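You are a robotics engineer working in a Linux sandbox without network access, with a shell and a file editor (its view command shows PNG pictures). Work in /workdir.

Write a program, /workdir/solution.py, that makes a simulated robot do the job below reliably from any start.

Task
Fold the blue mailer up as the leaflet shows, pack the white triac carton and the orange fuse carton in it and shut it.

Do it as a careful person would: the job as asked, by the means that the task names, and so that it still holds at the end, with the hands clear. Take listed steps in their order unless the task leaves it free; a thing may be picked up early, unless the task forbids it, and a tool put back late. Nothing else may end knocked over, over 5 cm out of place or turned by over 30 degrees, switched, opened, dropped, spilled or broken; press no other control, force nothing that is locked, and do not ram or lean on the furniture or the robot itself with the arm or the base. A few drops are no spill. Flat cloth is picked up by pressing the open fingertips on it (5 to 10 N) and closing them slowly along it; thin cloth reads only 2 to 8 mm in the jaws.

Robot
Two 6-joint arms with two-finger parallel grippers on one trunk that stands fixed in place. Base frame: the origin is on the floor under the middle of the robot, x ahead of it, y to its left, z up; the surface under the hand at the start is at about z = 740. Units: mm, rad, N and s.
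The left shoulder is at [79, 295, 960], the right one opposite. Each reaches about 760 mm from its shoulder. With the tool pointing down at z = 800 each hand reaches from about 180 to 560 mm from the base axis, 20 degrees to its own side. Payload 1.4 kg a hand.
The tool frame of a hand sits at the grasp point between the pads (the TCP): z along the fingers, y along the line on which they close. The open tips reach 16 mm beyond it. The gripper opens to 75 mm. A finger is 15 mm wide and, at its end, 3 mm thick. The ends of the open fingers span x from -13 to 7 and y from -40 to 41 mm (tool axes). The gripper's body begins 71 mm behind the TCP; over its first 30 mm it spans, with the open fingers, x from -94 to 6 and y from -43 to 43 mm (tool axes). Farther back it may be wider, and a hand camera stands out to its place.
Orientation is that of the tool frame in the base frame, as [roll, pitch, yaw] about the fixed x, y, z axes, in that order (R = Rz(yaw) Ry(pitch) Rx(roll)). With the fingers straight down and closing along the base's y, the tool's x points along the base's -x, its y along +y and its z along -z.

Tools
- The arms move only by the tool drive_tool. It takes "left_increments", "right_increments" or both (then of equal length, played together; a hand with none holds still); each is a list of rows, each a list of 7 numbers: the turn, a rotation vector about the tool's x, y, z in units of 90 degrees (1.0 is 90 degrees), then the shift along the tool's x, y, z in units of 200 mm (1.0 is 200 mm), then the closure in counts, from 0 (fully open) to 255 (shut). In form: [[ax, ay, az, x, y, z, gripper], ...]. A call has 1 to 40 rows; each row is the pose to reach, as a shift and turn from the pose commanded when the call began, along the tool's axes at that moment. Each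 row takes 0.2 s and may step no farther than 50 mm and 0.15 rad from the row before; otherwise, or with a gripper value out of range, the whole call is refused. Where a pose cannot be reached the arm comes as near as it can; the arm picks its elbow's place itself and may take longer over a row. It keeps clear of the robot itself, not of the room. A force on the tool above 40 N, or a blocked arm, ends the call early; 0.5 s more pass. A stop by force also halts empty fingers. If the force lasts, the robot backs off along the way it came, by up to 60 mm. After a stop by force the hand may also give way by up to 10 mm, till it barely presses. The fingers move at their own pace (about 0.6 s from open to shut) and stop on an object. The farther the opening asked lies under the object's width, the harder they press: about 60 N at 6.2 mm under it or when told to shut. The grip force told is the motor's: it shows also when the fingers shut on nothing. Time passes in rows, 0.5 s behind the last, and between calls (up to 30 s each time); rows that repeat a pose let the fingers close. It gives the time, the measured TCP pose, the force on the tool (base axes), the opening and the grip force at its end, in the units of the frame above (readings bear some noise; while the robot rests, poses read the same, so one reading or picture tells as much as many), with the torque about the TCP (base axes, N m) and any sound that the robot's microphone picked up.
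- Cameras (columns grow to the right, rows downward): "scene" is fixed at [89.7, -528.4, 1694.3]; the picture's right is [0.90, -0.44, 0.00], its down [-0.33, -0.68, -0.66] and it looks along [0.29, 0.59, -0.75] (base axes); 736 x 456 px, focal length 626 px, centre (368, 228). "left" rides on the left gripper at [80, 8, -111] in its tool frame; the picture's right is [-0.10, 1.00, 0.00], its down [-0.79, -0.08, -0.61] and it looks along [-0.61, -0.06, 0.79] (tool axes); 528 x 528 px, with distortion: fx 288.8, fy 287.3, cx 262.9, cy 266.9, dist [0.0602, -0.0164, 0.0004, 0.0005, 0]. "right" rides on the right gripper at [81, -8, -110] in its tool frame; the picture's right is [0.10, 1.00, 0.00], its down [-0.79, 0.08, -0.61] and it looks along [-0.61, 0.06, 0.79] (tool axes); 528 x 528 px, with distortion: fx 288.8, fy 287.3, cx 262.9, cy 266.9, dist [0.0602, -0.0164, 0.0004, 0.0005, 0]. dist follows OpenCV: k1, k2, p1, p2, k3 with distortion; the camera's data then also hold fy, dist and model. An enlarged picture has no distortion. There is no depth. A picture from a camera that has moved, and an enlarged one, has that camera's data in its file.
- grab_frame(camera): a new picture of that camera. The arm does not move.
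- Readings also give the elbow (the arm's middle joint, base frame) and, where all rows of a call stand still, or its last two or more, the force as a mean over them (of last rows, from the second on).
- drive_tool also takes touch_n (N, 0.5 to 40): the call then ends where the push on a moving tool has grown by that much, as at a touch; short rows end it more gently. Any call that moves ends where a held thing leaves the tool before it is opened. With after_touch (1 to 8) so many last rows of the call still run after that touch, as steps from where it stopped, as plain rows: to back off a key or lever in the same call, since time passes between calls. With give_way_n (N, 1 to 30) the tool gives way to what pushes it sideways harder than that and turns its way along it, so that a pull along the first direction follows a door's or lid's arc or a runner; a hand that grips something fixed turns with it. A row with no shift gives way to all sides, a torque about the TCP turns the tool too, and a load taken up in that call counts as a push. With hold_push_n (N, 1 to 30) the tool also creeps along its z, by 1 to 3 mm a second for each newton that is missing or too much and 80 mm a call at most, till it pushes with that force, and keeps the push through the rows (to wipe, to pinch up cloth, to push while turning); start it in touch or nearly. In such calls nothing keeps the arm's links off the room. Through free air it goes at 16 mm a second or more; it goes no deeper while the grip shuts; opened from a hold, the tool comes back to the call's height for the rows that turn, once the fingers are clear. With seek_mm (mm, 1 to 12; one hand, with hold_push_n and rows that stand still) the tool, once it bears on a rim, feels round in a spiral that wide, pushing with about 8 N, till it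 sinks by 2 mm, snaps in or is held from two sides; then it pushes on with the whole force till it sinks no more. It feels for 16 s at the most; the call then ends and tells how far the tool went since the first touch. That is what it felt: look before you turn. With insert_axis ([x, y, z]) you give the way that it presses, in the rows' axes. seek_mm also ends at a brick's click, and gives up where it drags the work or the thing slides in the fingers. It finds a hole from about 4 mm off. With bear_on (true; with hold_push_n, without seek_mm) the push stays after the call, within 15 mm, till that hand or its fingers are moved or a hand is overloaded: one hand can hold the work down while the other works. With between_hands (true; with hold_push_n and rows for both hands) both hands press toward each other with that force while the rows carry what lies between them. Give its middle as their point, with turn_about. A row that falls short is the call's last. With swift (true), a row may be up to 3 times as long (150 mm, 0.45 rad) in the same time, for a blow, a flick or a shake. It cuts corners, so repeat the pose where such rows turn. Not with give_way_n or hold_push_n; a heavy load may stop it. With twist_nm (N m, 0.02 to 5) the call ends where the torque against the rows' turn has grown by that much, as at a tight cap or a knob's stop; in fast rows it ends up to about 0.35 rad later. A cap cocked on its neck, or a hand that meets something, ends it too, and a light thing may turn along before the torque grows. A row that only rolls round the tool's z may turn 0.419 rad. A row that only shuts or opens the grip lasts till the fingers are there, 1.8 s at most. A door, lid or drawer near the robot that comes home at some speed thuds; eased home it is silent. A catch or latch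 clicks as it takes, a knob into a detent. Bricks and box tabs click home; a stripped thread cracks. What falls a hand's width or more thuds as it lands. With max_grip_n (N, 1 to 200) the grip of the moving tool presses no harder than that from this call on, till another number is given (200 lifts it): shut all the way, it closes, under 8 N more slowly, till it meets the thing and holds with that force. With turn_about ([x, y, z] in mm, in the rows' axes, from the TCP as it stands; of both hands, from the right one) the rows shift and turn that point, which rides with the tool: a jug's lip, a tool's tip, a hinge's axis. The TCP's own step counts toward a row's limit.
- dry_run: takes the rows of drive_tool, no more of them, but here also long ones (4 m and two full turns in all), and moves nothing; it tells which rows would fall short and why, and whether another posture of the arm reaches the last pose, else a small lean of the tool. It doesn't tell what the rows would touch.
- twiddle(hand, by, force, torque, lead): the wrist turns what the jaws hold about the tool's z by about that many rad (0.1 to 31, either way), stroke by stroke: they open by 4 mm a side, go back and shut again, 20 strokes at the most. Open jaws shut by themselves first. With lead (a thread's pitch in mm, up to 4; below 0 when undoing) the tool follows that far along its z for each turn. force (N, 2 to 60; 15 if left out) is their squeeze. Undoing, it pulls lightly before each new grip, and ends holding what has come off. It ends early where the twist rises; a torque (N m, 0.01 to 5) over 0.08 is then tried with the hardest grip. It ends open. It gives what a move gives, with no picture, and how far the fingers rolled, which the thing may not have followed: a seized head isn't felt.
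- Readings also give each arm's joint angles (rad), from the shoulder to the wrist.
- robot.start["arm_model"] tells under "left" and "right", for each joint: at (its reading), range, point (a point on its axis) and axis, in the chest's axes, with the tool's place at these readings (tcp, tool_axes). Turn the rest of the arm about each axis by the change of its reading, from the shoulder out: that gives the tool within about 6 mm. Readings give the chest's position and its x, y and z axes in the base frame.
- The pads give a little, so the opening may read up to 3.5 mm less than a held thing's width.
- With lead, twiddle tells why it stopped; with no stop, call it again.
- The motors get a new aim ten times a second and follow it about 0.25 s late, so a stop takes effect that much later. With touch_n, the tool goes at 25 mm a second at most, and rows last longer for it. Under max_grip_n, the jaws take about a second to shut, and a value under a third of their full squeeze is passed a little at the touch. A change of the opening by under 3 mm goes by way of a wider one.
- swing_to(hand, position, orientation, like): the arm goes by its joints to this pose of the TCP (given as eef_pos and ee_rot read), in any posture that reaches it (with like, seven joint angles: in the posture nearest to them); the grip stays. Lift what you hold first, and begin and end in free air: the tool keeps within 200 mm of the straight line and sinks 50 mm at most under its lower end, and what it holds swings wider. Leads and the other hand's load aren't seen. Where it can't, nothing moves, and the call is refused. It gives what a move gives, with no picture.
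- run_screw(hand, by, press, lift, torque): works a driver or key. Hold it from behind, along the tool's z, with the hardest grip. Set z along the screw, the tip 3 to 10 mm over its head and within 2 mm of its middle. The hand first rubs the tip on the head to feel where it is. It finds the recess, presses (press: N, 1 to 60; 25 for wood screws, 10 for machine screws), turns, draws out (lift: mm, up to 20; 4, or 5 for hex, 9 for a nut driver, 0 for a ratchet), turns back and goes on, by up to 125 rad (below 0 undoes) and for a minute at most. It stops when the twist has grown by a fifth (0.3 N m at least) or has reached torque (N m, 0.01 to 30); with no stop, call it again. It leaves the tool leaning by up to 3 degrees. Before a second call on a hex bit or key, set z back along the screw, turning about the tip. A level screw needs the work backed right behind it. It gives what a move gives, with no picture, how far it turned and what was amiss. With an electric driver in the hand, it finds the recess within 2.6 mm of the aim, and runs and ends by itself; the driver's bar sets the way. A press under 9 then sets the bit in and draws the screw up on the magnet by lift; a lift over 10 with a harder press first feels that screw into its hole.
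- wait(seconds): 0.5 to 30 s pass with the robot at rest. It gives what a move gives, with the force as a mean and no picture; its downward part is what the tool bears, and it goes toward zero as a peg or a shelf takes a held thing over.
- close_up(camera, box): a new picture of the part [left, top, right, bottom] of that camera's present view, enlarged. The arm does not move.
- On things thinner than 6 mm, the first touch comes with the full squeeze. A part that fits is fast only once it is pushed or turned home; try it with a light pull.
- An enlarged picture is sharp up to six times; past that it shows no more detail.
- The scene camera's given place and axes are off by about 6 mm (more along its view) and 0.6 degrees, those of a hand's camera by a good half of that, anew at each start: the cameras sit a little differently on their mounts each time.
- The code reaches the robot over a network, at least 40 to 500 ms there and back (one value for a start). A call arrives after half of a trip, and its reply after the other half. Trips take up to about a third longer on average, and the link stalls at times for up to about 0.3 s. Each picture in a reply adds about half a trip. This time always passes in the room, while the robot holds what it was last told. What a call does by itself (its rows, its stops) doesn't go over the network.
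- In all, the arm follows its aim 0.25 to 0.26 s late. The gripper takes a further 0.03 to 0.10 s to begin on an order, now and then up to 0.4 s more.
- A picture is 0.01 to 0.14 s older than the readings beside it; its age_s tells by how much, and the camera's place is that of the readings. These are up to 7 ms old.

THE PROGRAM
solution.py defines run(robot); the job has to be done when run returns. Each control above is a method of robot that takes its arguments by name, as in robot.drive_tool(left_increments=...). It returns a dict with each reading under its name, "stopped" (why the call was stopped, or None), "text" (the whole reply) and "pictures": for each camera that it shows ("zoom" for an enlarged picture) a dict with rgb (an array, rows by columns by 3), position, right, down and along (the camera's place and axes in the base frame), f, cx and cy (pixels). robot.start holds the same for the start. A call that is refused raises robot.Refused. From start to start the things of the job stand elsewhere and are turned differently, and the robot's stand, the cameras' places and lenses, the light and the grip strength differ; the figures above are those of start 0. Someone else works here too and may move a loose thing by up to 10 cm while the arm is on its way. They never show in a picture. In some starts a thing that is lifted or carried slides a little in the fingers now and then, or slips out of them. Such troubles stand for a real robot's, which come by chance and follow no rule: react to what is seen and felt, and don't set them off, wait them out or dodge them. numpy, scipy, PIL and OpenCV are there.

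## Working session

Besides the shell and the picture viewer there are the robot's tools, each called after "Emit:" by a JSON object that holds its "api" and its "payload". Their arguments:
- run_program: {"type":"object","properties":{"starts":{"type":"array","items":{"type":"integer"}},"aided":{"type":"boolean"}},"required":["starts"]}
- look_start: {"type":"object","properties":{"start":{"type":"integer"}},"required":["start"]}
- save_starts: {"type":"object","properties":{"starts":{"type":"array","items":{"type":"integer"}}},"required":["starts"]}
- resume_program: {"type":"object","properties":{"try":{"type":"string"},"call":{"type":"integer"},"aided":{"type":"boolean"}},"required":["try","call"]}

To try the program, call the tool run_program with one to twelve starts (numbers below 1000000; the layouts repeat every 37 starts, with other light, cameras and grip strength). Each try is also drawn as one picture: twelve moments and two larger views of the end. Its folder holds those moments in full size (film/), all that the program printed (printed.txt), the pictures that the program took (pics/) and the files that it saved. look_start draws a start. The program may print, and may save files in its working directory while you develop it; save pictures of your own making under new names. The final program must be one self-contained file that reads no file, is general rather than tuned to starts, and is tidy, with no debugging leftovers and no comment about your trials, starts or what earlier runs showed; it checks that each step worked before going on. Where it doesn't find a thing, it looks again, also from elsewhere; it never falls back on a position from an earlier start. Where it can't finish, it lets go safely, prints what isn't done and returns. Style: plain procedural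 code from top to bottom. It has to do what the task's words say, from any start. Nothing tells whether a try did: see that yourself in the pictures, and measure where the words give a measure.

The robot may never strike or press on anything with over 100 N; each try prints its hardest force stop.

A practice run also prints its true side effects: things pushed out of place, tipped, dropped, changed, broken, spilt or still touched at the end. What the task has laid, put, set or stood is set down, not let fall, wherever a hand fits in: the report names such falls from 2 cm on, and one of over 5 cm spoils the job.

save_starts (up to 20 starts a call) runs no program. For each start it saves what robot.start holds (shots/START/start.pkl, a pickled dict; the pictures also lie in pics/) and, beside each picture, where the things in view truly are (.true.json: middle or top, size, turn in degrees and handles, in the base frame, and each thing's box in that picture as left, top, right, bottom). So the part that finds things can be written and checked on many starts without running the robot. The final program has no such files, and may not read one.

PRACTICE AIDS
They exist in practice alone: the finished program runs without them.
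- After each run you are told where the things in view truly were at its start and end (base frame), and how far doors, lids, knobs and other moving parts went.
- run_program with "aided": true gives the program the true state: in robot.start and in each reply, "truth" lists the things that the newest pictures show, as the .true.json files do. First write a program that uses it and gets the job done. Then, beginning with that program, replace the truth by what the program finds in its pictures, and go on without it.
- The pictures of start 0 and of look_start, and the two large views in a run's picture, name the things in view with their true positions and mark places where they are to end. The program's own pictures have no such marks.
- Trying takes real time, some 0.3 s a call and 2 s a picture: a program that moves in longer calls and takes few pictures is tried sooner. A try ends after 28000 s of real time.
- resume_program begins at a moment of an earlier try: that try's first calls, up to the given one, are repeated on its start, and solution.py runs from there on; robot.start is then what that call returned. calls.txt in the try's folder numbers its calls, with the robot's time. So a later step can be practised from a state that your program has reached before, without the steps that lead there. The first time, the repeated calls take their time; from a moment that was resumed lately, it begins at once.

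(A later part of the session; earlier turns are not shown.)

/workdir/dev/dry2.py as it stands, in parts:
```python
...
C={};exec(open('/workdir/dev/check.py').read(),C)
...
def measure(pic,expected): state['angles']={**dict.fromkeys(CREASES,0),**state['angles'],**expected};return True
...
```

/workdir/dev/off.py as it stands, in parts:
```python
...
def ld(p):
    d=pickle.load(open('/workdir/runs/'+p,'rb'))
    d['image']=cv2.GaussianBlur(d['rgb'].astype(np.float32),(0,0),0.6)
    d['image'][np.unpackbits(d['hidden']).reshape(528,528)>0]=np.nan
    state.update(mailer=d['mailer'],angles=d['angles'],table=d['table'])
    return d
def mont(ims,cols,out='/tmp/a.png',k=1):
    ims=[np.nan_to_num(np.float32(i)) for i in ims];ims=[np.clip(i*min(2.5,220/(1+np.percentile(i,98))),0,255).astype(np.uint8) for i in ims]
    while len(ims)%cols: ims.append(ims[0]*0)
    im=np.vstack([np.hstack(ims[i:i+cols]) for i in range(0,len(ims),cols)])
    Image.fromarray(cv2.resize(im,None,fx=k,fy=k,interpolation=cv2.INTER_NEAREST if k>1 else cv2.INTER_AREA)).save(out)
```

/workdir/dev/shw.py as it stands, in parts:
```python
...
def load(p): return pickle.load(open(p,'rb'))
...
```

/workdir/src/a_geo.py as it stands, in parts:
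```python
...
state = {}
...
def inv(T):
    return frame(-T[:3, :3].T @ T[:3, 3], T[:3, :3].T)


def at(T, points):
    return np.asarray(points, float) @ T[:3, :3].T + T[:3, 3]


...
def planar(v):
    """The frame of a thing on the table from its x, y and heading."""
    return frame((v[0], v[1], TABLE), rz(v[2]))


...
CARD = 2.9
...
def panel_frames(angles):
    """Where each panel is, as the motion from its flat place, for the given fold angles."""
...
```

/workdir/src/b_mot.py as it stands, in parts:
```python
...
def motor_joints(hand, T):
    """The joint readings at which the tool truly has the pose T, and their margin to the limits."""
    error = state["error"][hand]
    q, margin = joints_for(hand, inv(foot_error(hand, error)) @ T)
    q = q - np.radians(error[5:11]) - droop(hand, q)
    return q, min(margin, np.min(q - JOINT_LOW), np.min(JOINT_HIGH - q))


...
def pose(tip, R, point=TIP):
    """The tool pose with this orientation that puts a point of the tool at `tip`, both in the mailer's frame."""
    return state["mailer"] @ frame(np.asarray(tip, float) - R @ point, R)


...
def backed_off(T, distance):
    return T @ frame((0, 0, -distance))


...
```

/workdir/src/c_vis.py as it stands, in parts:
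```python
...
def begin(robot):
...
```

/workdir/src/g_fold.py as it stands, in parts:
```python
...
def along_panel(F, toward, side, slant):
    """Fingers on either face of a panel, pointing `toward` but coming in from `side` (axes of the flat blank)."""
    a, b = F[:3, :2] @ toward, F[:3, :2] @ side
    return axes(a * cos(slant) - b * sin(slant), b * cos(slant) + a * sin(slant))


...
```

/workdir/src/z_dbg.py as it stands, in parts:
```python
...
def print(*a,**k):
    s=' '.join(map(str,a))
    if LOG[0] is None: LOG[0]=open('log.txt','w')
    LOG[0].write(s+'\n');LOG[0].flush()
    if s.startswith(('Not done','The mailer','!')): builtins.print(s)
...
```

```bash
cd /workdir; cat dev/dry2.py; cat dev/off.py | head -40; cat build.sh; cat dev/z_full.py
```

```text
import os;os.environ['OMP_NUM_THREADS']=os.environ['OPENBLAS_NUM_THREADS']='1'
import sys,pickle,glob
C={};exec(open('/workdir/dev/check.py').read(),C)
exec(''.join(open(f).read() for f in sorted(glob.glob('/workdir/src/[a-y]_*.py'))))
np.set_printoptions(precision=0,suppress=True,linewidth=170)
REC={};FREE=('view_box','travel','rise','look','stand_by','carry_in','set_down','look_inside','carry','put_inside','move_aside','take','draw_back','rest','look_at')
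def chain():
    f=sys._getframe(2);out=[]
    while f and f.f_code.co_name not in('dry','<module>'): out.append((f.f_code.co_name,f.f_lineno));f=f.f_back
    return [o for o in out if o[0] not in('go','move')]
def move(paths,speed=150,dwell=1):
    ch=chain();free=ch[0][0] in FREE;tag=' '.join(n for n,l in ch[2::-1])+' '+''.join(h[0] for h in paths)+(':%d'%ch[0][1])+' '+str(sum(v>0 for v in state['angles'].values()))
    rows={}
    for h,stops in paths.items():
        T=state['aim'][h];rows[h]=[]
        for s in stops:
            G0=s[0] if isinstance(s,tuple) else s;G=within_reach(h,G0);n=rows_needed(T,G,25,0.2)
            lean=np.degrees(np.linalg.norm(rotvec((inv(G)@G0)[:3,:3])))
            if lean>3 and not(ch[0][0]=='travel' and s is not stops[-1]): REC.setdefault(tag,{})['lean']=-lean
            if isinstance(s,tuple) and len(s)>2: state['gap'][h]=s[2]
            rows[h]+=[between(T,G,(i+1)/n) for i in range(n)];T=G
    for k in range(max(map(len,rows.values()))):
        ps=[];R=REC.setdefault(tag,{})
        for h in HANDS:
            if h in rows: state['aim'][h]=rows[h][min(k,len(rows[h])-1)]
            o,p,q=C['clear'](state['mailer'],h,inv(state['mailer'])@state['aim'][h],round(state['gap'][h]),state['angles'] if free else {},());ps.append(p)
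            if h in rows:
                for n,v in o.items():
                    if n=='joint': v+=4
                    if free and (n.split('-')[0]!='finger' or ch[0][0] not in('draw_back','set_down')) or n=='joint' or 'guard' in n: R[n]=min(R.get(n,99),v)
        R['arms']=min(R.get('arms',99),C['apart'](*ps)+4)
    return True
def grip(h,gap,*a,**k): state['gap'][h]=gap;state['clicks']+=2
_tp=true_pose
def true_pose(h): return state['aim'][h] if 'aim' in state else _tp(h)
def read_gap(h): return state['gap'][h]
def pinching(h): return True
state_clicks=0
def holds(n): state['gap']['right']=48;return True
def shoot(h): return None
def pause(s): pass
def save(t): pass
def measure(pic,expected): state['angles']={**dict.fromkeys(CREASES,0),**state['angles'],**expected};return True
def ear_angle(*a): return 85
def lay_out(): return True
def fit_blank(pic,seen): return seen,None
def shoot(h): return {'pose':np.eye(4)}
def look_inside():
    view_box("right", 150, -110, 260);state['n']=state.get('n',0)+1;state['inside']=[0,{'white':(5,4,8)},{'white':(-32,4,0)},{'white':(-32,4,0),'orange':(32,4,0)}][state['n']];look('right')
def clear_cartons(n,g): [look_at('right',*s) for s in SURVEY_SPOTS[:4]]
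def find_carton(pic,name,*a): return state['cartons'][name]
def dry(fn,place,limit=7):
    class R: pass
    r=R();r.start=pickle.load(open('/workdir/shots/0/start.pkl','rb'));state.clear();begin(r);state['mailer']=planar(place);REC.clear()
    state['cartons']={'white':planar((517,-114,22)),'orange':planar((359,-254,9))}
    fn()
    for t,R in REC.items():
        bad=sorted((v,k) for k,v in R.items() if v<limit)
        if bad: print(t,'|',' '.join('%s %.0f'%(k,v) for v,k in bad[:3]))
def whole():
    rest('left');rest('right');fold_box();pack();close_box();let_go()
if __name__=='__main__':
    for p in eval(sys.argv[1]): print(p);dry(whole,p)
import os;os.environ['OMP_NUM_THREADS']=os.environ['OPENBLAS_NUM_THREADS']='1'
import sys,pickle,glob
exec(''.join(open(f).read() for f in sorted(glob.glob('/workdir/src/[a-y]_*.py'))))
from PIL import Image
np.set_printoptions(precision=2,suppress=True,linewidth=170)
def ld(p):
    d=pickle.load(open('/workdir/runs/'+p,'rb'))
    d['image']=cv2.GaussianBlur(d['rgb'].astype(np.float32),(0,0),0.6)
    d['image'][np.unpackbits(d['hidden']).reshape(528,528)>0]=np.nan
    state.update(mailer=d['mailer'],angles=d['angles'],table=d['table'])
    return d
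def mont(ims,cols,out='/tmp/a.png',k=1):
    ims=[np.nan_to_num(np.float32(i)) for i in ims];ims=[np.clip(i*min(2.5,220/(1+np.percentile(i,98))),0,255).astype(np.uint8) for i in ims]
    while len(ims)%cols: ims.append(ims[0]*0)
    im=np.vstack([np.hstack(ims[i:i+cols]) for i in range(0,len(ims),cols)])
    Image.fromarray(cv2.resize(im,None,fx=k,fy=k,interpolation=cv2.INTER_NEAREST if k>1 else cv2.INTER_AREA)).save(out)
#!/bin/bash
cd /workdir; if [ "$1" = final ]; then cat src/[a-y]_*.py > solution.py; else cat src/[a-y]_*.py src/z_dbg.py src/z_exp.py > solution.py; fi; python3 -c "import solution"
def run(robot): _run(Spy(robot))
```

```bash
cd /workdir; cat src/d_table.py src/e_lay.py
```

```text
# ------------------------------------------------------------------------------------------------ the table
def brightness_step(pic, along, across, axis):
    """The place along one axis of the base frame where the bright table top borders on the dark floor."""
    grid = table_grid(along, across) if axis == 0 else table_grid(across, along).swapaxes(0, 1)
    colours = colours_at(pic, grid)
    light = np.where(blueness(colours) < 0.1, np.log(colours[..., 0] + 10), np.nan)
    rise = np.nansum(np.clip(light[4:] - light[:-4], -0.3, 0.3), axis=1)
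    return along[2 + int(np.median(np.flatnonzero(rise > 0.9 * rise.max())))]


def find_table():
    """Measures the table's front edge and left end."""
    look_at("left", 340, 330)
    pic = shoot("left")
    rest("left")
    look_at("right", 330, -170)
    front = brightness_step(shoot("right"), np.arange(150, 450, 2), np.arange(-350, 50, 4), 0)
    state["table"] = front, brightness_step(pic, np.arange(600, 200, -2), np.arange(front, front + 250, 4), 1)


MAP_X, MAP_Y = np.arange(150, 800, 3), np.arange(-480, 200, 3)
MAP = table_grid(MAP_X, MAP_Y)


def bare_table(pics):
    """Which cells of the map one of the pictures shows as bare table."""
    top = (MAP[..., 0] > state["table"][0] + 5) & (MAP[..., 0] < state["table"][0] + 430)
    bare = np.zeros(top.shape, bool)
    for pic in pics:
        colours = colours_at(pic, MAP)
        logs = np.log(colours + 10)
        tint = logs - logs.mean(-1, keepdims=True)
        tint -= np.median(tint[top & (blueness(colours) < 0.1)], axis=0)
        bare |= (np.linalg.norm(tint, axis=-1) < 0.07) & (np.hypot(*np.gradient(logs[..., 1])) < 0.09)
    return top & (cv2.medianBlur(np.uint8(bare), 3) > 0)


# ------------------------------------------------------------------------------------------------ seeing the cartons
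CARTONS = {"white": (37.5, 24.0), "orange": (33.0, 22.0)}  # half length and half width
CARTON_HEIGHT = 18.0
# A carton's top as blocks (left, right, low, high) with what each adds to the brightness in blue light:
# the rim, the label, the bar code's ground, its bars, its digits and two lines of print.
FACES = {
    "white": [(-37.5, 37.5, -24, 24, 0.45), (-33.3, 33.3, -20.7, 20.7, -0.1), (-27, 27.3, -18, -0.7, 0.15),
              (-23, 23.7, -13.7, -2.2, -0.55), (-15, 15.5, -17.5, -14.7, -0.4),
              (-29.7, 4.2, 11.5, 16.2, -0.38), (8, 28.5, 11.5, 16.2, -0.38), (-29.7, -6.7, 4, 8.7, -0.38)],
    "orange": [(-33, 33, -22, 22, -0.35), (-29.3, 29.3, -19, 19, 0.7), (-24.3, 24, -16.7, -0.7, 0.15),
               (-20.7, 20, -12.7, -2, -0.55), (-14, 14.5, -16, -13.2, -0.4),
               (-26.5, 25, 11, 16.2, -0.35), (-26.5, -15.5, 3, 8.2, -0.3), (-9.2, 11.7, 3, 8.2, -0.35)],
}


def on_carton(name, points, margin=0.0):
    """Which points, given in the carton's frame, lie within its outline."""
    return np.all(np.abs(points[..., :2]) < np.add(CARTONS[name], margin), axis=-1)


def carton_face(name, points):
    x, y = points[..., 0], points[..., 1]
    return sum(light * np.prod([(1 + np.tanh(d / 1.9)) / 2 for d in (x - left, right - x, y - low, high - y)], axis=0)
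               for left, right, low, high, light in FACES[name])


def likeness(image, pattern, mask):
    """The correlation of a pattern with each part of an image that has gaps; -1 where too little of it is seen."""
    seen, image = np.float64(~np.isnan(image)), np.nan_to_num(np.float64(image))
    count, a, aa, b, bb, ab = (cv2.filter2D(u, -1, v * mask, borderType=cv2.BORDER_CONSTANT) for u, v in (
        (seen, 1.0), (image, 1.0), (image ** 2, 1.0), (seen, pattern), (seen, pattern ** 2), (image, pattern)))
    spread = np.abs((aa * count - a * a + 9 * count ** 2) * (bb * count - b * b))
    return np.where(count > 0.8 * mask.sum(), (ab * count - a * b) / np.sqrt(spread + 1e-6), -1)


def fit_carton(name, place, grid, colours):
    """Refines a carton's place on a top view. Gives the share of the pattern that is left unexplained, and the pose."""
    for _ in range(2):
        part = on_carton(name, at(inv(planar(place)), grid), 1.5) & ~np.isnan(colours[..., 2])
        blue, points = colours[part][:, 2], grid[part]
        if len(blue) < 500:
            return 1.0, None
        shading = np.c_[points[:, :2] - place[:2], np.ones(len(blue))]
        blue = blue - shading @ np.linalg.lstsq(shading, blue, rcond=None)[0]

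        def misses(v):
            terms = np.c_[carton_face(name, at(inv(planar(v)), points)), shading]
            return (terms @ np.linalg.lstsq(terms, blue, rcond=None)[0] - blue) / (blue.std() + 1e-6)

        fit = least_squares(misses, place, max_nfev=15)
        place = fit.x
    rim = colours[part & ~on_carton(name, at(inv(planar(place)), grid), -2)]
    tint = np.median(blueness(rim)) if len(rim) else 0.0
    return (np.mean(fit.fun ** 2) if (tint < -0.2) == (name == "orange") else 1.0), planar(place)


def find_carton(pic, name, centre, reach):
    """The pose of a carton that the picture shows within reach of a point, or None."""
    fine, near = np.arange(-reach - 45, reach + 45, 1.5), np.arange(-45, 46, 3)
    grid = table_grid(centre[0] + fine, centre[1] + fine, CARTON_HEIGHT)
    colours = cv2.GaussianBlur(colours_at(pic, grid), (5, 5), 0.9)
    headings = np.arange(0, 360, 8)
    scores = np.array([likeness(colours[::2, ::2, 2], carton_face(name, points), on_carton(name, points, 1.5))
                       for points in (table_grid(near, near) @ rz(heading) for heading in headings)])
    fits = [(1.0, None)]
    while len(fits) < 4 and scores.max() > 0.5:
        k, i, j = np.unravel_index(scores.argmax(), scores.shape)
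        fits.append(fit_carton(name, np.array([*grid[2 * i, 2 * j, :2], headings[k]]), grid, colours))
        scores[:, max(i - 8, 0):i + 8, max(j - 8, 0):j + 8] = -1
    misfit, T = min(fits, key=lambda fit: fit[0])
    return T if misfit < 0.5 else None


# ------------------------------------------------------------------------------------------------ handling the cartons
# The right hand does all of this. It grips a carton across its width, a little toward the camera's end.
HAND_CORNERS = np.array([(x, y, -63) for x in (-95, 7) for y in (-43, 43)] + [(110, 0, -120), (-44, 0, -200)])
OPEN_HAND = np.vstack([*fingers(75), along_edges(HAND_CORNERS[[0, 1, 3, 2, 4, 5]], 10)[0]])
SURVEY_SPOTS = ((340, -170), (500, -130), (600, -230), (330, -320), (430, -60), (600, -80), (480, -330))
GRIP_OFFSET = 7.0


def survey(names):
    """Looks the table over till these cartons are found. Gives the pictures."""
    pics, missing = [], set(names)
    for k, (x, y) in enumerate(SURVEY_SPOTS * 2):
        if k > 3 and not missing:
            return pics
        if y > -100 and state["angles"]:
            continue
        look_at("right", x, y, 330 if k < len(SURVEY_SPOTS) else 280)
        pics.append(shoot("right"))
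        for name in list(missing):
            T = find_carton(pics[-1], name, (x + 30, y), 250)
            if T is not None:
                state["cartons"][name] = T
                missing.remove(name)
    if missing:
        raise RuntimeError("the %s carton was not found" % missing.pop())
    return pics


def clear_of_box(T, box):
    """Whether the open hand keeps clear of a box that stands there, and of its upright lid."""
    x, y, z = at(inv(box) @ T, OPEN_HAND).T
    return not np.any((abs(x) < 103) & (abs(y) < 66) & (z < 70) | (abs(x) < 150) & (abs(y - 65) < 35) & (z > 50))


def grasp_on(carton, leans, tilts, box):
    """The first pose with one of these leans and sideways tilts that grips a carton lying there and keeps clear of
    the box, or None."""
    for tilt in tilts:
        for lean in leans:
            grasp = frame((-GRIP_OFFSET, 0, 6 + abs(tilt) / 8), rx(tilt) @ DOWN @ ry(-lean)) @ frame(-TIP)
            options = [carton @ frame(R=rz(end)) @ grasp for end in (0, 180)]
            for T in sorted(options, key=lambda T: abs(joints_for("right", T)[0][5])):
                if (reachable("right", T, 0.06) and reachable("right", above(T, 40))
                        and at(T, HAND_CORNERS)[:, 0].min() > 190
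                        and (box is None or all(clear_of_box(above(T, height), box) for height in (0, 45)))):
                    return T
    return None


def any_grasp(carton):
    return grasp_on(carton, (15, 25, 5, -10, 35, -25), (0, 5, -5, 9, -9), state["mailer"] if state["angles"] else None)


def packing_grasp(carton, box):
    return grasp_on(carton, (24, 30, 18), (0,), box)


def pulling_pose(carton):
    """Shut fingertips on the near half of a carton's top, leaning back as far as the reach demands."""
    ahead = unit((carton[:3, 3] - FOOT["right"]) * (1, 1, 0))
    for lean in range(20, 58, 4):
        R = axes(sin(lean) * ahead - cos(lean) * UP, np.cross(ahead, UP))
        T = frame(at(carton, (0, 0, CARTON_HEIGHT + 1)) - 9 * ahead - R @ TIP, R)
        if reachable("right", above(T, 25), 0.06):
            break
    return T


def hover(name, choose):
    """Goes to just above a carton and looks again, till it lies where the hand expects it. Gives the pose that
    `choose` makes of its place, or None."""
    for _ in range(4):
        before = state["cartons"][name]
        T = choose(before)
        if T is None:
            return None
        rise("right", 80)
        travel("right", above(backed_off(T, 55), 10), gap=75)
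        seen = find_carton(shoot("right"), name, before[:2, 3], 120)
        if seen is None:
            return None
        state["cartons"][name] = seen
        U = choose(seen)
        if U is not None and rows_needed(T, U, 15, 0.2) == 1:
            return U
    return None


def holds(name):
    return abs(read_gap("right") - 2 * CARTONS[name][1] + 1) < 5 and state["reply"]["right_finger_force"] > 8


def carry(name, *stops):
    """Takes the held carton from stop to stop. Tells whether it is still held at the end."""
    for T in stops:
        if holds(name):
            travel("right", T, speed=120, dwell=0)
    return holds(name)


def take(name, T):
    """Lowers the open hand to the pose T and, unless a finger lands on something, grips the carton there."""
    go("right", above(T, 30), above(T, 8), speed=90, dwell=2)
    if at(true_pose("right"), TIP)[2] < at(T, TIP)[2] + 14:
        go("right", T, speed=90, dwell=2)
        grip("right", 0, 6, max_grip_n=25)
    return holds(name)


def pick_up(name, choose):
    """Lifts a carton just clear of the things on the table. Gives the tool's pose in its frame, or None."""
    T = hover(name, choose)
    if T is None:
        return None
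    take(name, T)
    go("right", above(T, 40), speed=90)
    if holds(name):
        return inv(state["cartons"][name]) @ T
    grip("right", 75, max_grip_n=200)
    return None


def set_down(name, T):
    """Lowers the held carton till it bears, with the tool near the pose T, and lets go."""
    if holds(name):
        go("right", above(T, 8), (T, (0, 0, -2.5)), speed=50, dwell=2)
    grip("right", 2 * CARTONS[name][1] + 9, 3, max_grip_n=200)
    T = state["aim"]["right"]
    go("right", above(T, 4), above(T, 30), speed=70)


# ------------------------------------------------------------------------------------------------ laying out the work
def working_place():
    """Where both hands reach all of the mailer, its flap is clear of the leaflet at the back of the table, and the
    fingers that work on its rims miss the table's edges."""
    front, left = state["table"]
    x = min((x for x in range(340, 420) if 143 < x - front < 160 or 50 < x - front < 100), default=412,
            key=lambda x: abs(x - 378))
    y = min((y for y in range(100, 150) if 170 < left - y < 209 or left - y > 249), default=100,
            key=lambda y: abs(y - 124 + (x - 378) / 4))
    return planar((x, y, -88))


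def drag_path(goal, steps):
    start, way = planar_values(state["mailer"]), planar_values(goal) - planar_values(state["mailer"])
    way[2] = (way[2] + 180) % 360 - 180
    return [planar(start + t * way) for t in np.linspace(0, 1, steps + 1)]


def needed_for_folding(goal):
    """The cells of the map that the blank sweeps on its way, and those where a carton would hinder the hands."""
    swept = np.any([panel_at(at(inv(T), MAP)) > 0 for T in drag_path(goal, 12)[2:]], axis=0)
    x, y = np.moveaxis(at(inv(goal), MAP)[..., :2], -1, 0)
    return swept, (x < 215) | ((x < 320) & (np.abs(y) < 95))


def room(blocked):
    """Each cell's distance from the nearest blocked one."""
    return 3 * cv2.distanceTransform(np.uint8(~blocked), cv2.DIST_L2, 5)


def cell_of(points):
    index = np.round((np.asarray(points)[..., :2] - MAP[0, 0, :2]) / 3).astype(int)
    return tuple(np.moveaxis(np.clip(index, 0, np.array(MAP.shape[:2]) - 1), -1, 0))


def free_places(start, space, allowed=True):
    """Places for a carton, lengthwise to the arm: the near and roomy ones first."""
    spots = MAP[::3, ::3][(allowed & (space > 46))[::3, ::3]]
    cost = np.linalg.norm(spots - start[:3, 3], axis=1) - 6 * np.minimum(space[cell_of(spots)], 65)
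    for spot in spots[np.argsort(cost)]:
        radial = np.degrees(np.arctan2(*(spot - FOOT["right"])[1::-1]))
        yield from (planar((*spot[:2], radial + end)) for end in (0, 180))


def park(name, blocked, goal):
    """Carries a carton to a spot from which it can be packed; if this grip reaches none, to one for a better grip."""
    hold = pick_up(name, any_grasp)
    if hold is None:
        return

    def can_set_down(place):
        return reachable("right", above(place @ hold, 40), 0.08) and (not state["angles"] or clear_of_box(place @ hold, goal))

    def can_pack(place):
        return all(packing_grasp(place @ frame(off), goal) is not None for off in 12 * np.r_[np.eye(3)[:2], -np.eye(3)[:2]])

    start, (swept, hindering) = state["cartons"][name], needed_for_folding(goal)
    best = filter(can_pack, filter(can_set_down, free_places(start, room(blocked | swept), room(hindering) > 12)))
    place = next(chain(best, filter(can_set_down, free_places(start, room(blocked)))), start)
    carry(name, above(place @ hold, 40))
    set_down(name, place @ hold)


def pull_closer(name, space):
    """Slides a carton that is too far off to be gripped toward the arm, with the fingertips on its top."""
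    T = hover(name, pulling_pose)
    if T is None:
        return
    start, spots = state["cartons"][name][:3, 3], MAP[::3, ::3].reshape(-1, 3)
    reach = np.linalg.norm(spots[:, :2] - FOOT["right"][:2], axis=1)
    tightest = space[cell_of(np.linspace(start, spots, 20)[4:])].min(0)
    cost = 0.3 * np.linalg.norm(spots - start, axis=1) + np.maximum(reach - 505, 0) - 6 * np.minimum(tightest, 40)
    spot = spots[np.where(reach < np.linalg.norm(start[:2] - FOOT["right"][:2]) - 30, cost, np.inf).argmin()]
    U, press = frame(spot - start) @ T, -4 * UP
    pull = press + 1.2 * state["mailer"][:3, :3].T @ unit(spot - start)
    go("right", above(T, 12), gap=0, dwell=3)
    go("right", (T, press), (T, pull), (U, pull), (U, press), speed=50)
    go("right", above(U, 30))


def clear_cartons(names, goal):
    """Sees to it that these cartons lie where they can be gripped for packing, and out of the way of the folding."""
    swept, hindering = needed_for_folding(goal)
    for _ in range(10):
        bare, cartons = bare_table(survey(names)), {name: state["cartons"][name] for name in names}
        covers = {name: on_carton(name, at(inv(T), MAP), 8) for name, T in cartons.items()}
        amiss = [name for name, T in cartons.items() if packing_grasp(T, goal) is None
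                 or not state["angles"] and ((swept & covers[name]).any() or hindering[cell_of(T[:3, 3])])]
        if not amiss:
            return
        name = min(amiss, key=lambda name: cartons[name][0, 3])
        blocked = (~bare | np.any(list(covers.values()), axis=0)) & ~on_carton(name, at(inv(cartons[name]), MAP), 16)
        if any_grasp(cartons[name]) is None:
            pull_closer(name, room(blocked))
        else:
            park(name, blocked, goal)
    raise RuntimeError("the cartons could not be put where they can be gripped")


def beside_ear(hand, place, clear=0, height=0):
    """Shut fingertips on the table at the end of a back ear, as upright as the reach allows."""
    tip = at(place, (OUT[hand] * (144.5 + clear), 76, height))
    ahead = (tip - FOOT[hand]) * (1, 1, 0)
    lean = np.interp(np.linalg.norm(ahead), [430, 640], [0, 30])
    R = axes(sin(lean) * unit(ahead) - cos(lean) * UP - 0.1 * OUT[hand] * place[:3, 0], -place[:3, 1])
    return frame(tip + 5 * sin(lean) * UP - R @ TIP, R)


def drag_blank(goal):
    """Slides the flat blank to its working place, held lightly between the fingertips of both hands."""
    start = state["mailer"]

    def holding(hand, place, way=NO_FORCE):
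        force = -2 * OUT[hand] * place[:3, 0] - 2 * UP + np.asarray(way)
        return beside_ear(hand, place), start[:3, :3].T @ force

    for hand in HANDS:
        rise(hand)
        travel(hand, beside_ear(hand, start, 12, 60), gap=0, dwell=0)
    move({hand: [beside_ear(hand, start, 12, 10)] for hand in HANDS})
    move({hand: [(beside_ear(hand, start, 12), -2 * UP), holding(hand, start)] for hand in HANDS}, speed=25, dwell=2)
    spots = {hand: (OUT[hand] * 144.5, at(in_mailer(hand), TIP)[1], 0) for hand in HANDS}
    ways = {hand: at(goal, spot) - at(start, spot) for hand, spot in spots.items()}
    pushes = {hand: 0.7 * unit(way) for hand, way in ways.items()}
    path = drag_path(goal, int(max(map(np.linalg.norm, ways.values())) / 9) + 1)[1:]
    move({hand: [holding(hand, T, pushes[hand]) for T in path] for hand in HANDS}, speed=50, dwell=2)
    for _ in range(4):
        lacks = {hand: spots[hand] - at(inv(goal) @ true_pose(hand), TIP) for hand in HANDS}
        lacks = {hand: ((lacks["left"][0] + lacks["right"][0]) / 2, lack[1], 0) for hand, lack in lacks.items()}
        if np.abs(list(lacks.values())).max() < 2.5:
            break
        pushes = {hand: pushes[hand] + 0.15 * goal[:3, :3] @ lacks[hand] for hand in HANDS}
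        move({hand: [holding(hand, goal, pushes[hand])] for hand in HANDS}, speed=30, dwell=3)
    move({hand: [beside_ear(hand, goal, 8, 2), beside_ear(hand, goal, 12, 50)] for hand in HANDS}, speed=80)
    state["mailer"] = goal
    rest("right")


def lies_at(goal, slack=1.0):
    return np.all(np.abs(planar_values(inv(goal) @ state["mailer"])) < slack * np.array([7, 4, 2.5]))


def lay_out():
    """Calibrates the arms on the blank, makes room for it and brings it to its working place."""
    rest("right")
    calibrate(4)
    find_table()
    goal = working_place()
    clear_cartons(CARTONS, goal)
    rest("right")
    calibrate(0)
    for slack in (1, 1, 1, 1.2, 1.5, 1.8, 2.2):
        if lies_at(goal, slack):
            calibrate(6)
            if lies_at(goal, slack + 0.2):
                return True
        drag_blank(goal)
        calibrate(0)
    raise RuntimeError("the flat mailer could not be brought to its working place")
```

```bash
cd /workdir; cat dev/check.py; cat > /tmp/t.py <<'E'
exec(open('/workdir/dev/dry2.py').read().split("if __name__")[0])
class R: pass
r=R();r.start=pickle.load(open('/workdir/shots/0/start.pkl','rb'));begin(r)
for place in [(359,128,-88),(401,118,-88),(385,100,-88),(378,150,-88)]:
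  state['mailer']=planar(place);print(place)
  for spot,slant in (((-46,250),42),((-30,250),42),((-10,250),42),((-20,255),55),((-20,250),30),((10,255),50)):
    out=[]
    for a in (0,40,80,95,110,125):
        F=panel_frames({"back":88,"lid":0,"flap":a})["flap"]
        T=pose(at(F,(*spot,CARD/2)),along_panel(F,(0,-1),(-1,0),slant))
        ang={"back":88,"front":88,"flap":a,"left wing":90,"right wing":90,"left outer":90,"left top":85,"left inner":95,"right outer":90,"right top":85,"right inner":95}
        o,p,q=C['clear'](state['mailer'],'left',inv(state['mailer'])@T,2,ang,('flap',))
        k=min((k for k in o if k!='joint'),key=o.get)
        out.append('%d: m%.0f %s %.0f'%(a,np.degrees(motor_joints('left',T)[1]),k,o[k]))
    print('  ',spot,slant,' | '.join(out))
E
python3 /tmp/t.py
```

```text
import os;os.environ['OMP_NUM_THREADS']=os.environ['OPENBLAS_NUM_THREADS']='1'
# offline reach / clearance checker (development only)
exec(open('/workdir/dev/geo.py').read())
from scipy.spatial.distance import cdist
np.set_printoptions(precision=0,suppress=True,linewidth=170)
TIP=np.array([1.5,0,16.])
def seg(a,b,r=0,step=7):
    a,b=np.array(a,float),np.array(b,float);n=max(2,int(np.linalg.norm(b-a)/step)+1)
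    return [(*(a+(b-a)*t),r) for t in np.linspace(0,1,n)]
def poly(P,r=0): return [p for a,b in zip(P,P[1:]) for p in seg(a,b,r)]
_G={}
def gripper(gap):
    if gap in _G: return _G[gap]
    f=[]
    for s in (-1,1):
        g=gap/2
        for line in ([(7,0,16),(7,0,-63)],[(7,1.8,16),(7,7,-13),(7,23.3,-52),(7,23.3,-63)],
                     [(-4,0,16),(-43,2,-25),(-72,2,-45),(-94,2,-51),(-94,2,-63)],[(-4,1.8,16),(-12,7,-13),(-30,23,-52),(-94,12,-58)],[(-43,6,-25),(-30,23,-52)]):
            f+=poly([(x,s*(g+y),z) for x,y,z in line])
    b=[]
    for z in (-63,-87): b+=poly([(6,-43,z),(6,43,z),(-95,43,z),(-95,-43,z),(6,-43,z)])
    b+=seg((-44,0,-100),(-44,0,-166),29,15)
    c=seg((-16,0,-120),(70,0,-120),9,12)+[(86,0,-120,24)]
    _G[gap]=(np.array(f),np.array(b),np.array(c));return _G[gap]
def body(hand,T,gap):
    q,m=joints_for(hand,T);fr=arm_frames(hand,q)
    parts={}
    for n,p in zip(('finger','rails','cam'),gripper(gap)): parts[n]=np.c_[at(T,p[:,:3]),p[:,3]]
    parts['wrist']=np.array(seg(at(fr[3],(235,0,250)),at(fr[3],(310,0,250)),31,15)+seg(at(fr[3],(300,0,250)),at(fr[3],(265,0,324)),30,15)+seg(at(fr[2],(265,0,324)),at(fr[2],(20,0,324)),33,25))
    G=at(T,(-44,0,-70));S=[at(fr[1],(20,0,0)),at(fr[2],(20,0,264)),at(fr[3],(265,0,324)),at(fr[4],(265,0,250)),G]
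    global CAPS;CAPS=np.array([p for a,b in zip(S,S[1:]) for p in seg(a,b,76,20)]+seg(G,T[:3,3],48,15))
    return parts,q,m
def poly_dist(P,outline):
    O=np.array(outline,float);A,B=O,np.roll(O,-1,0);d=B-A
    t=np.clip(((P[:,None,:2]-A)*d).sum(-1)/np.maximum((d*d).sum(-1),1e-9),0,1)
    e=np.linalg.norm(P[:,None,:2]-A-t[...,None]*d,axis=-1).min(1)
    y=P[:,None,1];cross=((A[:,1]>y)!=(B[:,1]>y))&(P[:,None,0]<A[:,0]+(y-A[:,1])*d[:,0]/np.where(d[:,1]==0,1e-9,d[:,1]))
    e[cross.sum(1)%2==1]=0
    return np.hypot(e,np.maximum(np.abs(P[:,2]-CARD/2)-CARD/2,0))
def short(n): return n.replace('left ','L').replace('right ','R').replace(' ','')
_F={}
BOX={n:(np.min(p[3],0),np.max(p[3],0)) for n,p in PANELS.items()}
def frames_for(angles):
    key=tuple(sorted(angles.items()))
    if key not in _F:
        W=about((0,56.5,1.45),(1,0,0),-angles.get('tilt',0));_F[key]={k:inv(W@v) for k,v in panel_frames(angles).items()}
    return _F[key]
_C={}
def against_panels(pn,Q,r,tipish,fr,touch,out):
    for n,Fi in fr.items():
        if n not in touch and abs(Fi[2,2]-1)<1e-6 and abs(Fi[2,3])<1e-6: continue
        L=at(Fi,Q);lo,hi=BOX[n]
        rough=np.sqrt((np.maximum(np.maximum(lo-L[:,:2],L[:,:2]-hi),0)**2).sum(1)+np.maximum(np.abs(L[:,2]-CARD/2)-CARD/2,0)**2)-r
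        if n in touch and pn=='finger': rough=np.where(tipish,99,rough)
        m=rough<min(45,rough.min()+15)
        if not m.any(): continue
        out[pn+'-'+short(n)]=(poly_dist(L[m],PANELS[n][3])-r[m]).min()+(6 if n in touch and pn=='finger' else 0)
def clear(M,hand,Tm,gap,angles,touch=(),near=22):
    T=M@Tm;parts,q,m=body(hand,T,gap);out={'joint':m*100};caps=CAPS
    fr=frames_for(angles);Mi=inv(M);key=(np.round(Tm,3).tobytes(),gap,id(fr),tuple(touch));known=key in _C
    if len(_C)>5000: _C.clear();known=False
    own=_C.setdefault(key,{})
    for pn,P in parts.items():
        Q=at(Mi,P[:,:3]);r=P[:,3]
        tipish=(gripper(gap)[0][:,2]>16-near) if pn=='finger' else np.zeros(len(P),bool)
        if pn=='wrist': against_panels(pn,Q,r,tipish,fr,touch,out)
        elif not known: against_panels(pn,Q,r,tipish,fr,touch,own)
        out[pn+'-table']=np.where(tipish,99,Q[:,2]-r-3).min()
        dx=P[:,0]-165;dz=P[:,2]-858
        out[pn+'-guard']=(np.where((dx>0)&(dz>0),np.hypot(dx,dz),np.maximum(dx,dz))-r*0.7).min()
    parts['caps']=caps;out.update(own)
    return out,parts,q
def apart(pa,pb):
    def d(A,B): return (cdist(A[:,:3],B[:,:3])-A[:,None,3]-B[None,:,3]).min()
    A=np.vstack([v for k,v in pa.items() if k!='caps'])[::2];B=np.vstack([v for k,v in pb.items() if k!='caps'])[::2]
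    return min(d(A,B)-10,d(pa['caps'],pb['caps']))
def tool(hand,tip,out,front,spin,point=TIP):
    s=-SIDE[hand]
    z=-unit((s*np.tan(np.radians(out)),-np.tan(np.radians(front)),1))
    e=np.array([s*np.sin(np.radians(spin)),-np.cos(np.radians(spin)),0]);x=unit(e-z*(e@z))
    R=np.array([x,np.cross(z,x),z]).T
    return frame(np.asarray(tip,float)-R@point,R)
PLACES=[frame((cx,cy,740),rz(yaw)) for cx,cy,yaw in ((370,70,-90),(392,70,-90),(370,135,-90),(392,135,-90))]
def worst(hands,angles,places=PLACES):
    """hands: list of (hand,Tm,gap,touch)"""
    W={}
    for M in places:
        ps=[]
        for hand,Tm,gap,touch in hands:
            o,p,q=clear(M,hand,Tm,gap,angles,touch);ps.append(p)
            for k,v in o.items(): W[hand[0]+':'+k]=min(W.get(hand[0]+':'+k,999),v)
        if len(ps)==2: W['arms']=min(W.get('arms',999),apart(*ps))
    return sorted(W.items(),key=lambda kv:kv[1])
def report(tag,hands,angles,n=3):
    print('%-14s'%tag,'  '.join('%s %.0f'%kv for kv in worst(hands,angles)[:n]))
def on(panel,x,y,angles,off=0):
    return at(panel_frames(angles)[panel],(x,y,-off))
def search(make,angles,x0,spread=(12,12,25),n=120,cap=18,pull=0.03,seed=0):
    rng=np.random.default_rng(seed);x0=np.array(x0,float)
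    def f(x):
        v=np.array([k[1] for k in worst(make(x),angles)]);return -np.log(np.exp(-np.minimum(v,cap+15)/3).sum()+np.exp(-cap/3))*3-pull*np.linalg.norm(x-x0)
    x,b=x0,f(x0)
    for i in range(n):
        y=x+rng.normal(0,1,len(x))*spread*(1-i/n*0.85);v=f(y)
        if v>b: x,b=y,v
    return np.round(x)
(359, 128, -88)
   (-46, 250) 42 0: m24 finger-flap 6 | 40: m34 finger-flap 6 | 80: m-2 finger-flap 6 | 95: m-51 finger-Lwing 5 | 110: m-72 wrist-guard -19 | 125: m-80 wrist-Lfrontear -9
   (-30, 250) 42 0: m27 finger-flap 6 | 40: m34 finger-flap 6 | 80: m-2 finger-flap 6 | 95: m-49 finger-flap 6 | 110: m-70 wrist-guard -17 | 125: m-77 wrist-Lfrontear -9
   (-10, 250) 42 0: m29 finger-flap 6 | 40: m35 finger-flap 6 | 80: m-1 finger-flap 6 | 95: m-45 finger-flap 6 | 110: m-66 wrist-guard -14 | 125: m-74 wrist-Lfrontear -8
   (-20, 255) 55 0: m31 finger-flap 6 | 40: m33 finger-flap 6 | 80: m-3 finger-flap 6 | 95: m-44 finger-flap 6 | 110: m-65 wrist-guard -2 | 125: m-74 wrist-Lfrontear -21
   (-20, 250) 30 0: m23 finger-flap 6 | 40: m38 finger-flap 6 | 80: m3 finger-flap 6 | 95: m-45 finger-flap 6 | 110: m-68 wrist-guard -22 | 125: m-76 wrist-table -8
   (10, 255) 50 0: m35 finger-flap 6 | 40: m34 finger-flap 6 | 80: m-2 finger-flap 6 | 95: m-42 finger-flap 6 | 110: m-62 wrist-guard -7 | 125: m-71 wrist-Lfrontear -15
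(401, 118, -88)
   (-46, 250) 42 0: m21 finger-flap 6 | 40: m39 finger-flap 6 | 80: m5 finger-flap 6 | 95: m-34 finger-Lwing 5 | 110: m-57 finger-Lwing 0 | 125: m-67 wrist-Lfrontear -9
   (-30, 250) 42 0: m23 finger-flap 6 | 40: m41 finger-flap 6 | 80: m5 finger-flap 6 | 95: m-33 finger-flap 6 | 110: m-55 finger-Lwing 3 | 125: m-65 wrist-Lfrontear -9
   (-10, 250) 42 0: m25 finger-flap 6 | 40: m44 finger-flap 6 | 80: m5 finger-flap 6 | 95: m-30 finger-flap 6 | 110: m-52 finger-flap 6 | 125: m-63 wrist-Lfrontear -8
   (-20, 255) 55 0: m28 finger-flap 6 | 40: m39 finger-flap 6 | 80: m4 finger-flap 6 | 95: m-29 finger-flap 6 | 110: m-50 finger-Lwing 1 | 125: m-62 wrist-Lfrontear -21
   (-20, 250) 30 0: m18 finger-flap 6 | 40: m46 finger-flap 6 | 80: m8 finger-flap 6 | 95: m-31 finger-flap 6 | 110: m-54 finger-flap 6 | 125: m-65 wrist-table -8
   (10, 255) 50 0: m31 finger-flap 6 | 40: m43 finger-flap 6 | 80: m5 finger-flap 6 | 95: m-28 finger-flap 6 | 110: m-49 finger-flap 6 | 125: m-59 wrist-Lfrontear -15
(385, 100, -88)
   (-46, 250) 42 0: m25 finger-flap 6 | 40: m39 finger-flap 6 | 80: m2 finger-flap 6 | 95: m-38 finger-Lwing 5 | 110: m-60 finger-Lwing 0 | 125: m-69 wrist-Lfrontear -8
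   (-30, 250) 42 0: m27 finger-flap 6 | 40: m40 finger-flap 6 | 80: m3 finger-flap 6 | 95: m-35 finger-flap 6 | 110: m-57 finger-Lwing 3 | 125: m-67 wrist-Lfrontear -8
   (-10, 250) 42 0: m30 finger-flap 6 | 40: m41 finger-flap 6 | 80: m4 finger-flap 6 | 95: m-32 finger-flap 6 | 110: m-54 finger-flap 6 | 125: m-64 wrist-Lfrontear -7
   (-20, 255) 55 0: m33 finger-flap 6 | 40: m38 finger-flap 6 | 80: m1 finger-flap 6 | 95: m-32 finger-flap 6 | 110: m-53 finger-Lwing 1 | 125: m-63 wrist-Lfrontear -21
   (-20, 250) 30 0: m22 finger-flap 6 | 40: m45 finger-flap 6 | 80: m8 finger-flap 6 | 95: m-32 finger-flap 6 | 110: m-56 wrist-guard 6 | 125: m-66 wrist-table -8
   (10, 255) 50 0: m37 finger-flap 6 | 40: m40 finger-flap 6 | 80: m3 finger-flap 6 | 95: m-30 finger-flap 6 | 110: m-50 finger-flap 6 | 125: m-61 wrist-Lfrontear -14
(378, 150, -88)
   (-46, 250) 42 0: m19 finger-flap 6 | 40: m33 finger-flap 6 | 80: m2 finger-flap 6 | 95: m-45 finger-Lwing 5 | 110: m-68 wrist-guard -1 | 125: m-77 wrist-Lfrontear -11
   (-30, 250) 42 0: m21 finger-flap 6 | 40: m37 finger-flap 6 | 80: m1 finger-flap 6 | 95: m-44 finger-flap 6 | 110: m-66 wrist-guard -0 | 125: m-75 wrist-Lfrontear -10
   (-10, 250) 42 0: m24 finger-flap 6 | 40: m38 finger-flap 6 | 80: m1 finger-flap 6 | 95: m-41 finger-flap 6 | 110: m-63 wrist-guard 2 | 125: m-72 wrist-Lfrontear -9
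   (-20, 255) 55 0: m24 finger-flap 6 | 40: m32 finger-flap 6 | 80: m3 finger-flap 6 | 95: m-38 finger-flap 6 | 110: m-61 finger-Lwing 1 | 125: m-72 wrist-Lfrontear -21
   (-20, 250) 30 0: m19 finger-flap 6 | 40: m40 finger-flap 6 | 80: m4 finger-flap 6 | 95: m-43 finger-flap 6 | 110: m-66 wrist-guard -7 | 125: m-75 wrist-table -8
   (10, 255) 50 0: m29 finger-flap 6 | 40: m37 finger-flap 6 | 80: m1 finger-flap 6 | 95: m-38 finger-flap 6 | 110: m-60 finger-flap 6 | 125: m-69 wrist-Lfrontear -16
```

```bash
cd /workdir; cp -r src /tmp/src_067; cat > /tmp/t.py <<'E'
exec(open('/workdir/dev/dry2.py').read().split("if __name__")[0])
class R: pass
r=R();r.start=pickle.load(open('/workdir/shots/0/start.pkl','rb'));begin(r)
for place in [(359,128,-88),(401,118,-88),(378,150,-88)]:
  state['mailer']=planar(place);print(place)
  for spot,slant in (((-46,250),42),):
    for lid,a,b in ((54,16,0),(54,16,50),(54,16,70),(54,6,0),(54,6,70),(54,-4,70),(70,0,0),(70,-10,70),(35,25,0),(-20,100,0),(-20,105,0),(-40,120,0),(-40,125,0),(0,78,0),(0,78,60),(0,58,60)):
        F=panel_frames({"back":88,"lid":lid,"flap":a})["flap"]
        T=backed_off(pose(at(F,(*spot,CARD/2)),along_panel(F,(0,-1),(-1,0),slant)),b)
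        ang={"back":88,"front":88,"lid":lid,"flap":a,"left wing":90,"right wing":90,"left outer":90,"left top":85,"left inner":95,"right outer":90,"right top":85,"right inner":95}
        o,p,q=C['clear'](state['mailer'],'left',inv(state['mailer'])@T,2,ang,('flap',))
        k=sorted((k for k in o if k not in('joint','finger-flap')),key=o.get)[:2]
        print('   %d/%d b%d: m%.0f %s'%(lid,a,b,np.degrees(motor_joints('left',T)[1]),[(j,round(o[j])) for j in k]),np.degrees(q))
E
python3 /tmp/t.py
cat > /tmp/t2.py <<'E'
exec(open('/workdir/dev/off.py').read())
d=ld('067_start40/shot455.pkl');print(d['tang']['lid'],d['tang']['flap'])
for ex in ({"lid":90,"flap":90},{"lid":55,"flap":35},{"lid":75,"flap":60}):
    d=ld('067_start40/shot455.pkl');ok=measure(d,ex);print(ex,ok,state['angles']['lid'],state['angles']['flap'])
for s in (38,39,16):
  f=sorted(glob.glob('/workdir/runs/067_start%d/shot*.pkl'%s))[-1][14:]
  for ex in ({"lid":90,"flap":90},{"lid":55,"flap":35}):
    d=ld(f);ok=measure(d,ex);print(s,ex,ok,state['angles']['lid'],state['angles']['flap'])
mont([ld('067_start40/shot455.pkl')['rgb'],d['rgb']],2)
E
python3 /tmp/t2.py
```

```text
(359, 128, -88)
   54/16 b0: m-63 [('finger-lid', 18), ('rails-guard', 31)] [ -26.   60.  103. -236.  -16.  -80.]
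   54/16 b50: m-39 [('wrist-guard', -30), ('rails-guard', 30)] [ -13. -127.   96.  -40.  -28.  -84.]
   54/16 b70: m-42 [('wrist-guard', -46), ('rails-guard', 29)] [   0. -131.   92.  -30.  -40.  -89.]
   54/6 b0: m-8 [('finger-lid', 18), ('finger-Lwing', 39)] [ -22.  -36.   93. -122.  -20.  -76.]
   54/6 b70: m-1 [('rails-guard', 53), ('finger-guard', 72)] [  1. -89.  86. -56. -41. -89.]
   54/-4 b70: m8 [('rails-guard', 77), ('finger-guard', 94)] [  1. -66.  77. -60. -41. -89.]
   70/0 b0: m-148 [('wrist-guard', -27), ('wrist-table', -9)] [ -30. -236.   99.   63.  -11.  -78.]
   70/-10 b70: m-21 [('rails-guard', 23), ('finger-guard', 41)] [   0. -109.   90.  -40.  -41.  -89.]
   35/25 b0: m0 [('finger-lid', 17), ('finger-Lwing', 39)] [ -18.  -34.   85. -115.  -24.  -79.]
   -20/100 b0: m0 [('finger-Lwing', 0), ('finger-lid', 16)] [ -11.   20.   77. -177.  -29.  -87.]
   -20/105 b0: m-14 [('finger-Lwing', 0), ('finger-lid', 15)] [ -11.   30.   77. -191.  -29.  -88.]
   -40/120 b0: m-2 [('finger-Lwing', 0), ('finger-lid', 13)] [  -9.   30.   69. -178.  -31.  -87.]
   -40/125 b0: m-14 [('finger-Lwing', 0), ('rails-Lwing', 11)] [  -9.   38.   69. -191.  -31.  -88.]
   0/78 b0: m1 [('finger-lid', 17), ('finger-Lwing', 21)] [ -14.    9.   84. -171.  -27.  -86.]
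   0/78 b60: m-9 [('finger-Lwing', 38), ('wrist-guard', 63)] [  -2.  -15.   94. -155.  -39.  -89.]
   0/58 b60: m14 [('finger-Lwing', 54), ('finger-table', 99)] [ -1. -36.  71. -92. -40. -88.]
(401, 118, -88)
   54/16 b0: m-7 [('finger-lid', 18), ('wrist-guard', 37)] [ -22.   15.   92. -180.  -19.  -81.]
   54/16 b50: m-15 [('rails-guard', 46), ('wrist-guard', 47)] [ -13.  -24.  100. -148.  -28.  -84.]
   54/16 b70: m-14 [('rails-guard', 45), ('wrist-guard', 53)] [ -7. -70.  99. -99. -34. -86.]
   54/6 b0: m-1 [('finger-lid', 18), ('finger-Lwing', 39)] [ -20.  -13.   85. -137.  -23.  -78.]
   54/6 b70: m-2 [('rails-guard', 76), ('wrist-guard', 92)] [ -5. -58.  87. -90. -36. -85.]
   54/-4 b70: m10 [('finger-table', 99), ('rails-guard', 102)] [ -4. -47.  75. -79. -38. -85.]
   70/0 b0: m-40 [('wrist-guard', 7), ('finger-lid', 18)] [ -25.   50.   94. -216.  -17.  -80.]
   70/-10 b70: m-9 [('rails-guard', 45), ('wrist-guard', 65)] [ -6. -66.  94. -89. -35. -85.]
   35/25 b0: m7 [('finger-lid', 17), ('finger-Lwing', 39)] [ -17.  -16.   77. -126.  -25.  -79.]
   -20/100 b0: m7 [('finger-Lwing', 0), ('finger-lid', 16)] [ -11.   23.   67. -170.  -29.  -87.]
   -20/105 b0: m-5 [('finger-Lwing', 0), ('finger-lid', 15)] [ -12.   31.   67. -182.  -29.  -88.]
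   -40/120 b0: m6 [('finger-Lwing', 0), ('finger-lid', 13)] [ -10.   32.   59. -171.  -30.  -87.]
   -40/125 b0: m-4 [('finger-Lwing', 0), ('rails-Lwing', 11)] [ -10.   39.   59. -181.  -30.  -88.]
   0/78 b0: m10 [('finger-lid', 17), ('finger-Lwing', 21)] [ -13.   14.   74. -167.  -27.  -86.]
   0/78 b60: m-0 [('finger-Lwing', 38), ('wrist-guard', 80)] [  -4.   -0.   85. -162.  -36.  -88.]
   0/58 b60: m20 [('finger-Lwing', 54), ('finger-table', 99)] [  -3.  -22.   65. -102.  -37.  -86.]
(378, 150, -88)
   54/16 b0: m-14 [('finger-lid', 18), ('wrist-guard', 33)] [ -12.   20.   99. -190.  -29.  -84.]
   54/16 b50: m-13 [('rails-guard', 37), ('wrist-guard', 48)] [  7. -86.  98. -78. -47. -93.]
   54/16 b70: m-10 [('rails-guard', 36), ('wrist-guard', 56)] [  20.  -93.   95.  -59.  -58. -102.]
   54/6 b0: m-6 [('finger-lid', 18), ('finger-Lwing', 39)] [ -10.  -29.   90. -124.  -32.  -83.]
   54/6 b70: m0 [('rails-guard', 63), ('finger-guard', 83)] [  16.  -67.   85.  -66.  -53. -102.]
   54/-4 b70: m11 [('rails-guard', 87), ('finger-table', 99)] [  13.  -52.   74.  -61.  -49. -101.]
   70/0 b0: m-94 [('wrist-flap', -20), ('wrist-lid', -9)] [ -14.  100.   99. -271.  -27.  -83.]
   70/-10 b70: m-5 [('rails-guard', 32), ('finger-guard', 52)] [  19.  -76.   90.  -60.  -55. -106.]
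   35/25 b0: m3 [('finger-lid', 17), ('finger-Lwing', 39)] [  -8.  -28.   82. -116.  -33.  -84.]
   -20/100 b0: m4 [('finger-Lwing', 0), ('finger-lid', 16)] [  -5.   21.   73. -173.  -35.  -88.]
   -20/105 b0: m-10 [('finger-Lwing', 0), ('finger-lid', 15)] [  -5.   30.   73. -187.  -35.  -89.]
   -40/120 b0: m3 [('finger-Lwing', 0), ('finger-lid', 13)] [  -4.   30.   65. -174.  -36.  -88.]
   -40/125 b0: m-9 [('finger-Lwing', 0), ('rails-Lwing', 11)] [  -4.   38.   65. -186.  -36.  -89.]
   0/78 b0: m4 [('finger-lid', 17), ('finger-Lwing', 21)] [  -6.   10.   81. -168.  -34.  -88.]
   0/78 b60: m-5 [('finger-Lwing', 38), ('wrist-guard', 68)] [   7.   -9.   89. -155.  -47.  -92.]
   0/58 b60: m18 [('finger-Lwing', 54), ('finger-table', 99)] [  6. -28.  67. -92. -45. -93.]
54.1 33.2
{'lid': 90, 'flap': 90} True 58.306599077513845 93.01511321342745
{'lid': 55, 'flap': 35} True 51.54180842317889 30.038205788815702
{'lid': 75, 'flap': 60} True 62.59743201964876 75.66161062760017
38 {'lid': 90, 'flap': 90} True 103.53618475811864 90.0
38 {'lid': 55, 'flap': 35} True 81.94537083338433 89.26543706218243
39 {'lid': 90, 'flap': 90} True 100.38817596277235 90.0
39 {'lid': 55, 'flap': 35} True 82.84348521778513 89.6147978715899
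16 {'lid': 90, 'flap': 90} True 100.22790629107119 90.0
16 {'lid': 55, 'flap': 35} True 82.80612964645478 89.64622529740483
```

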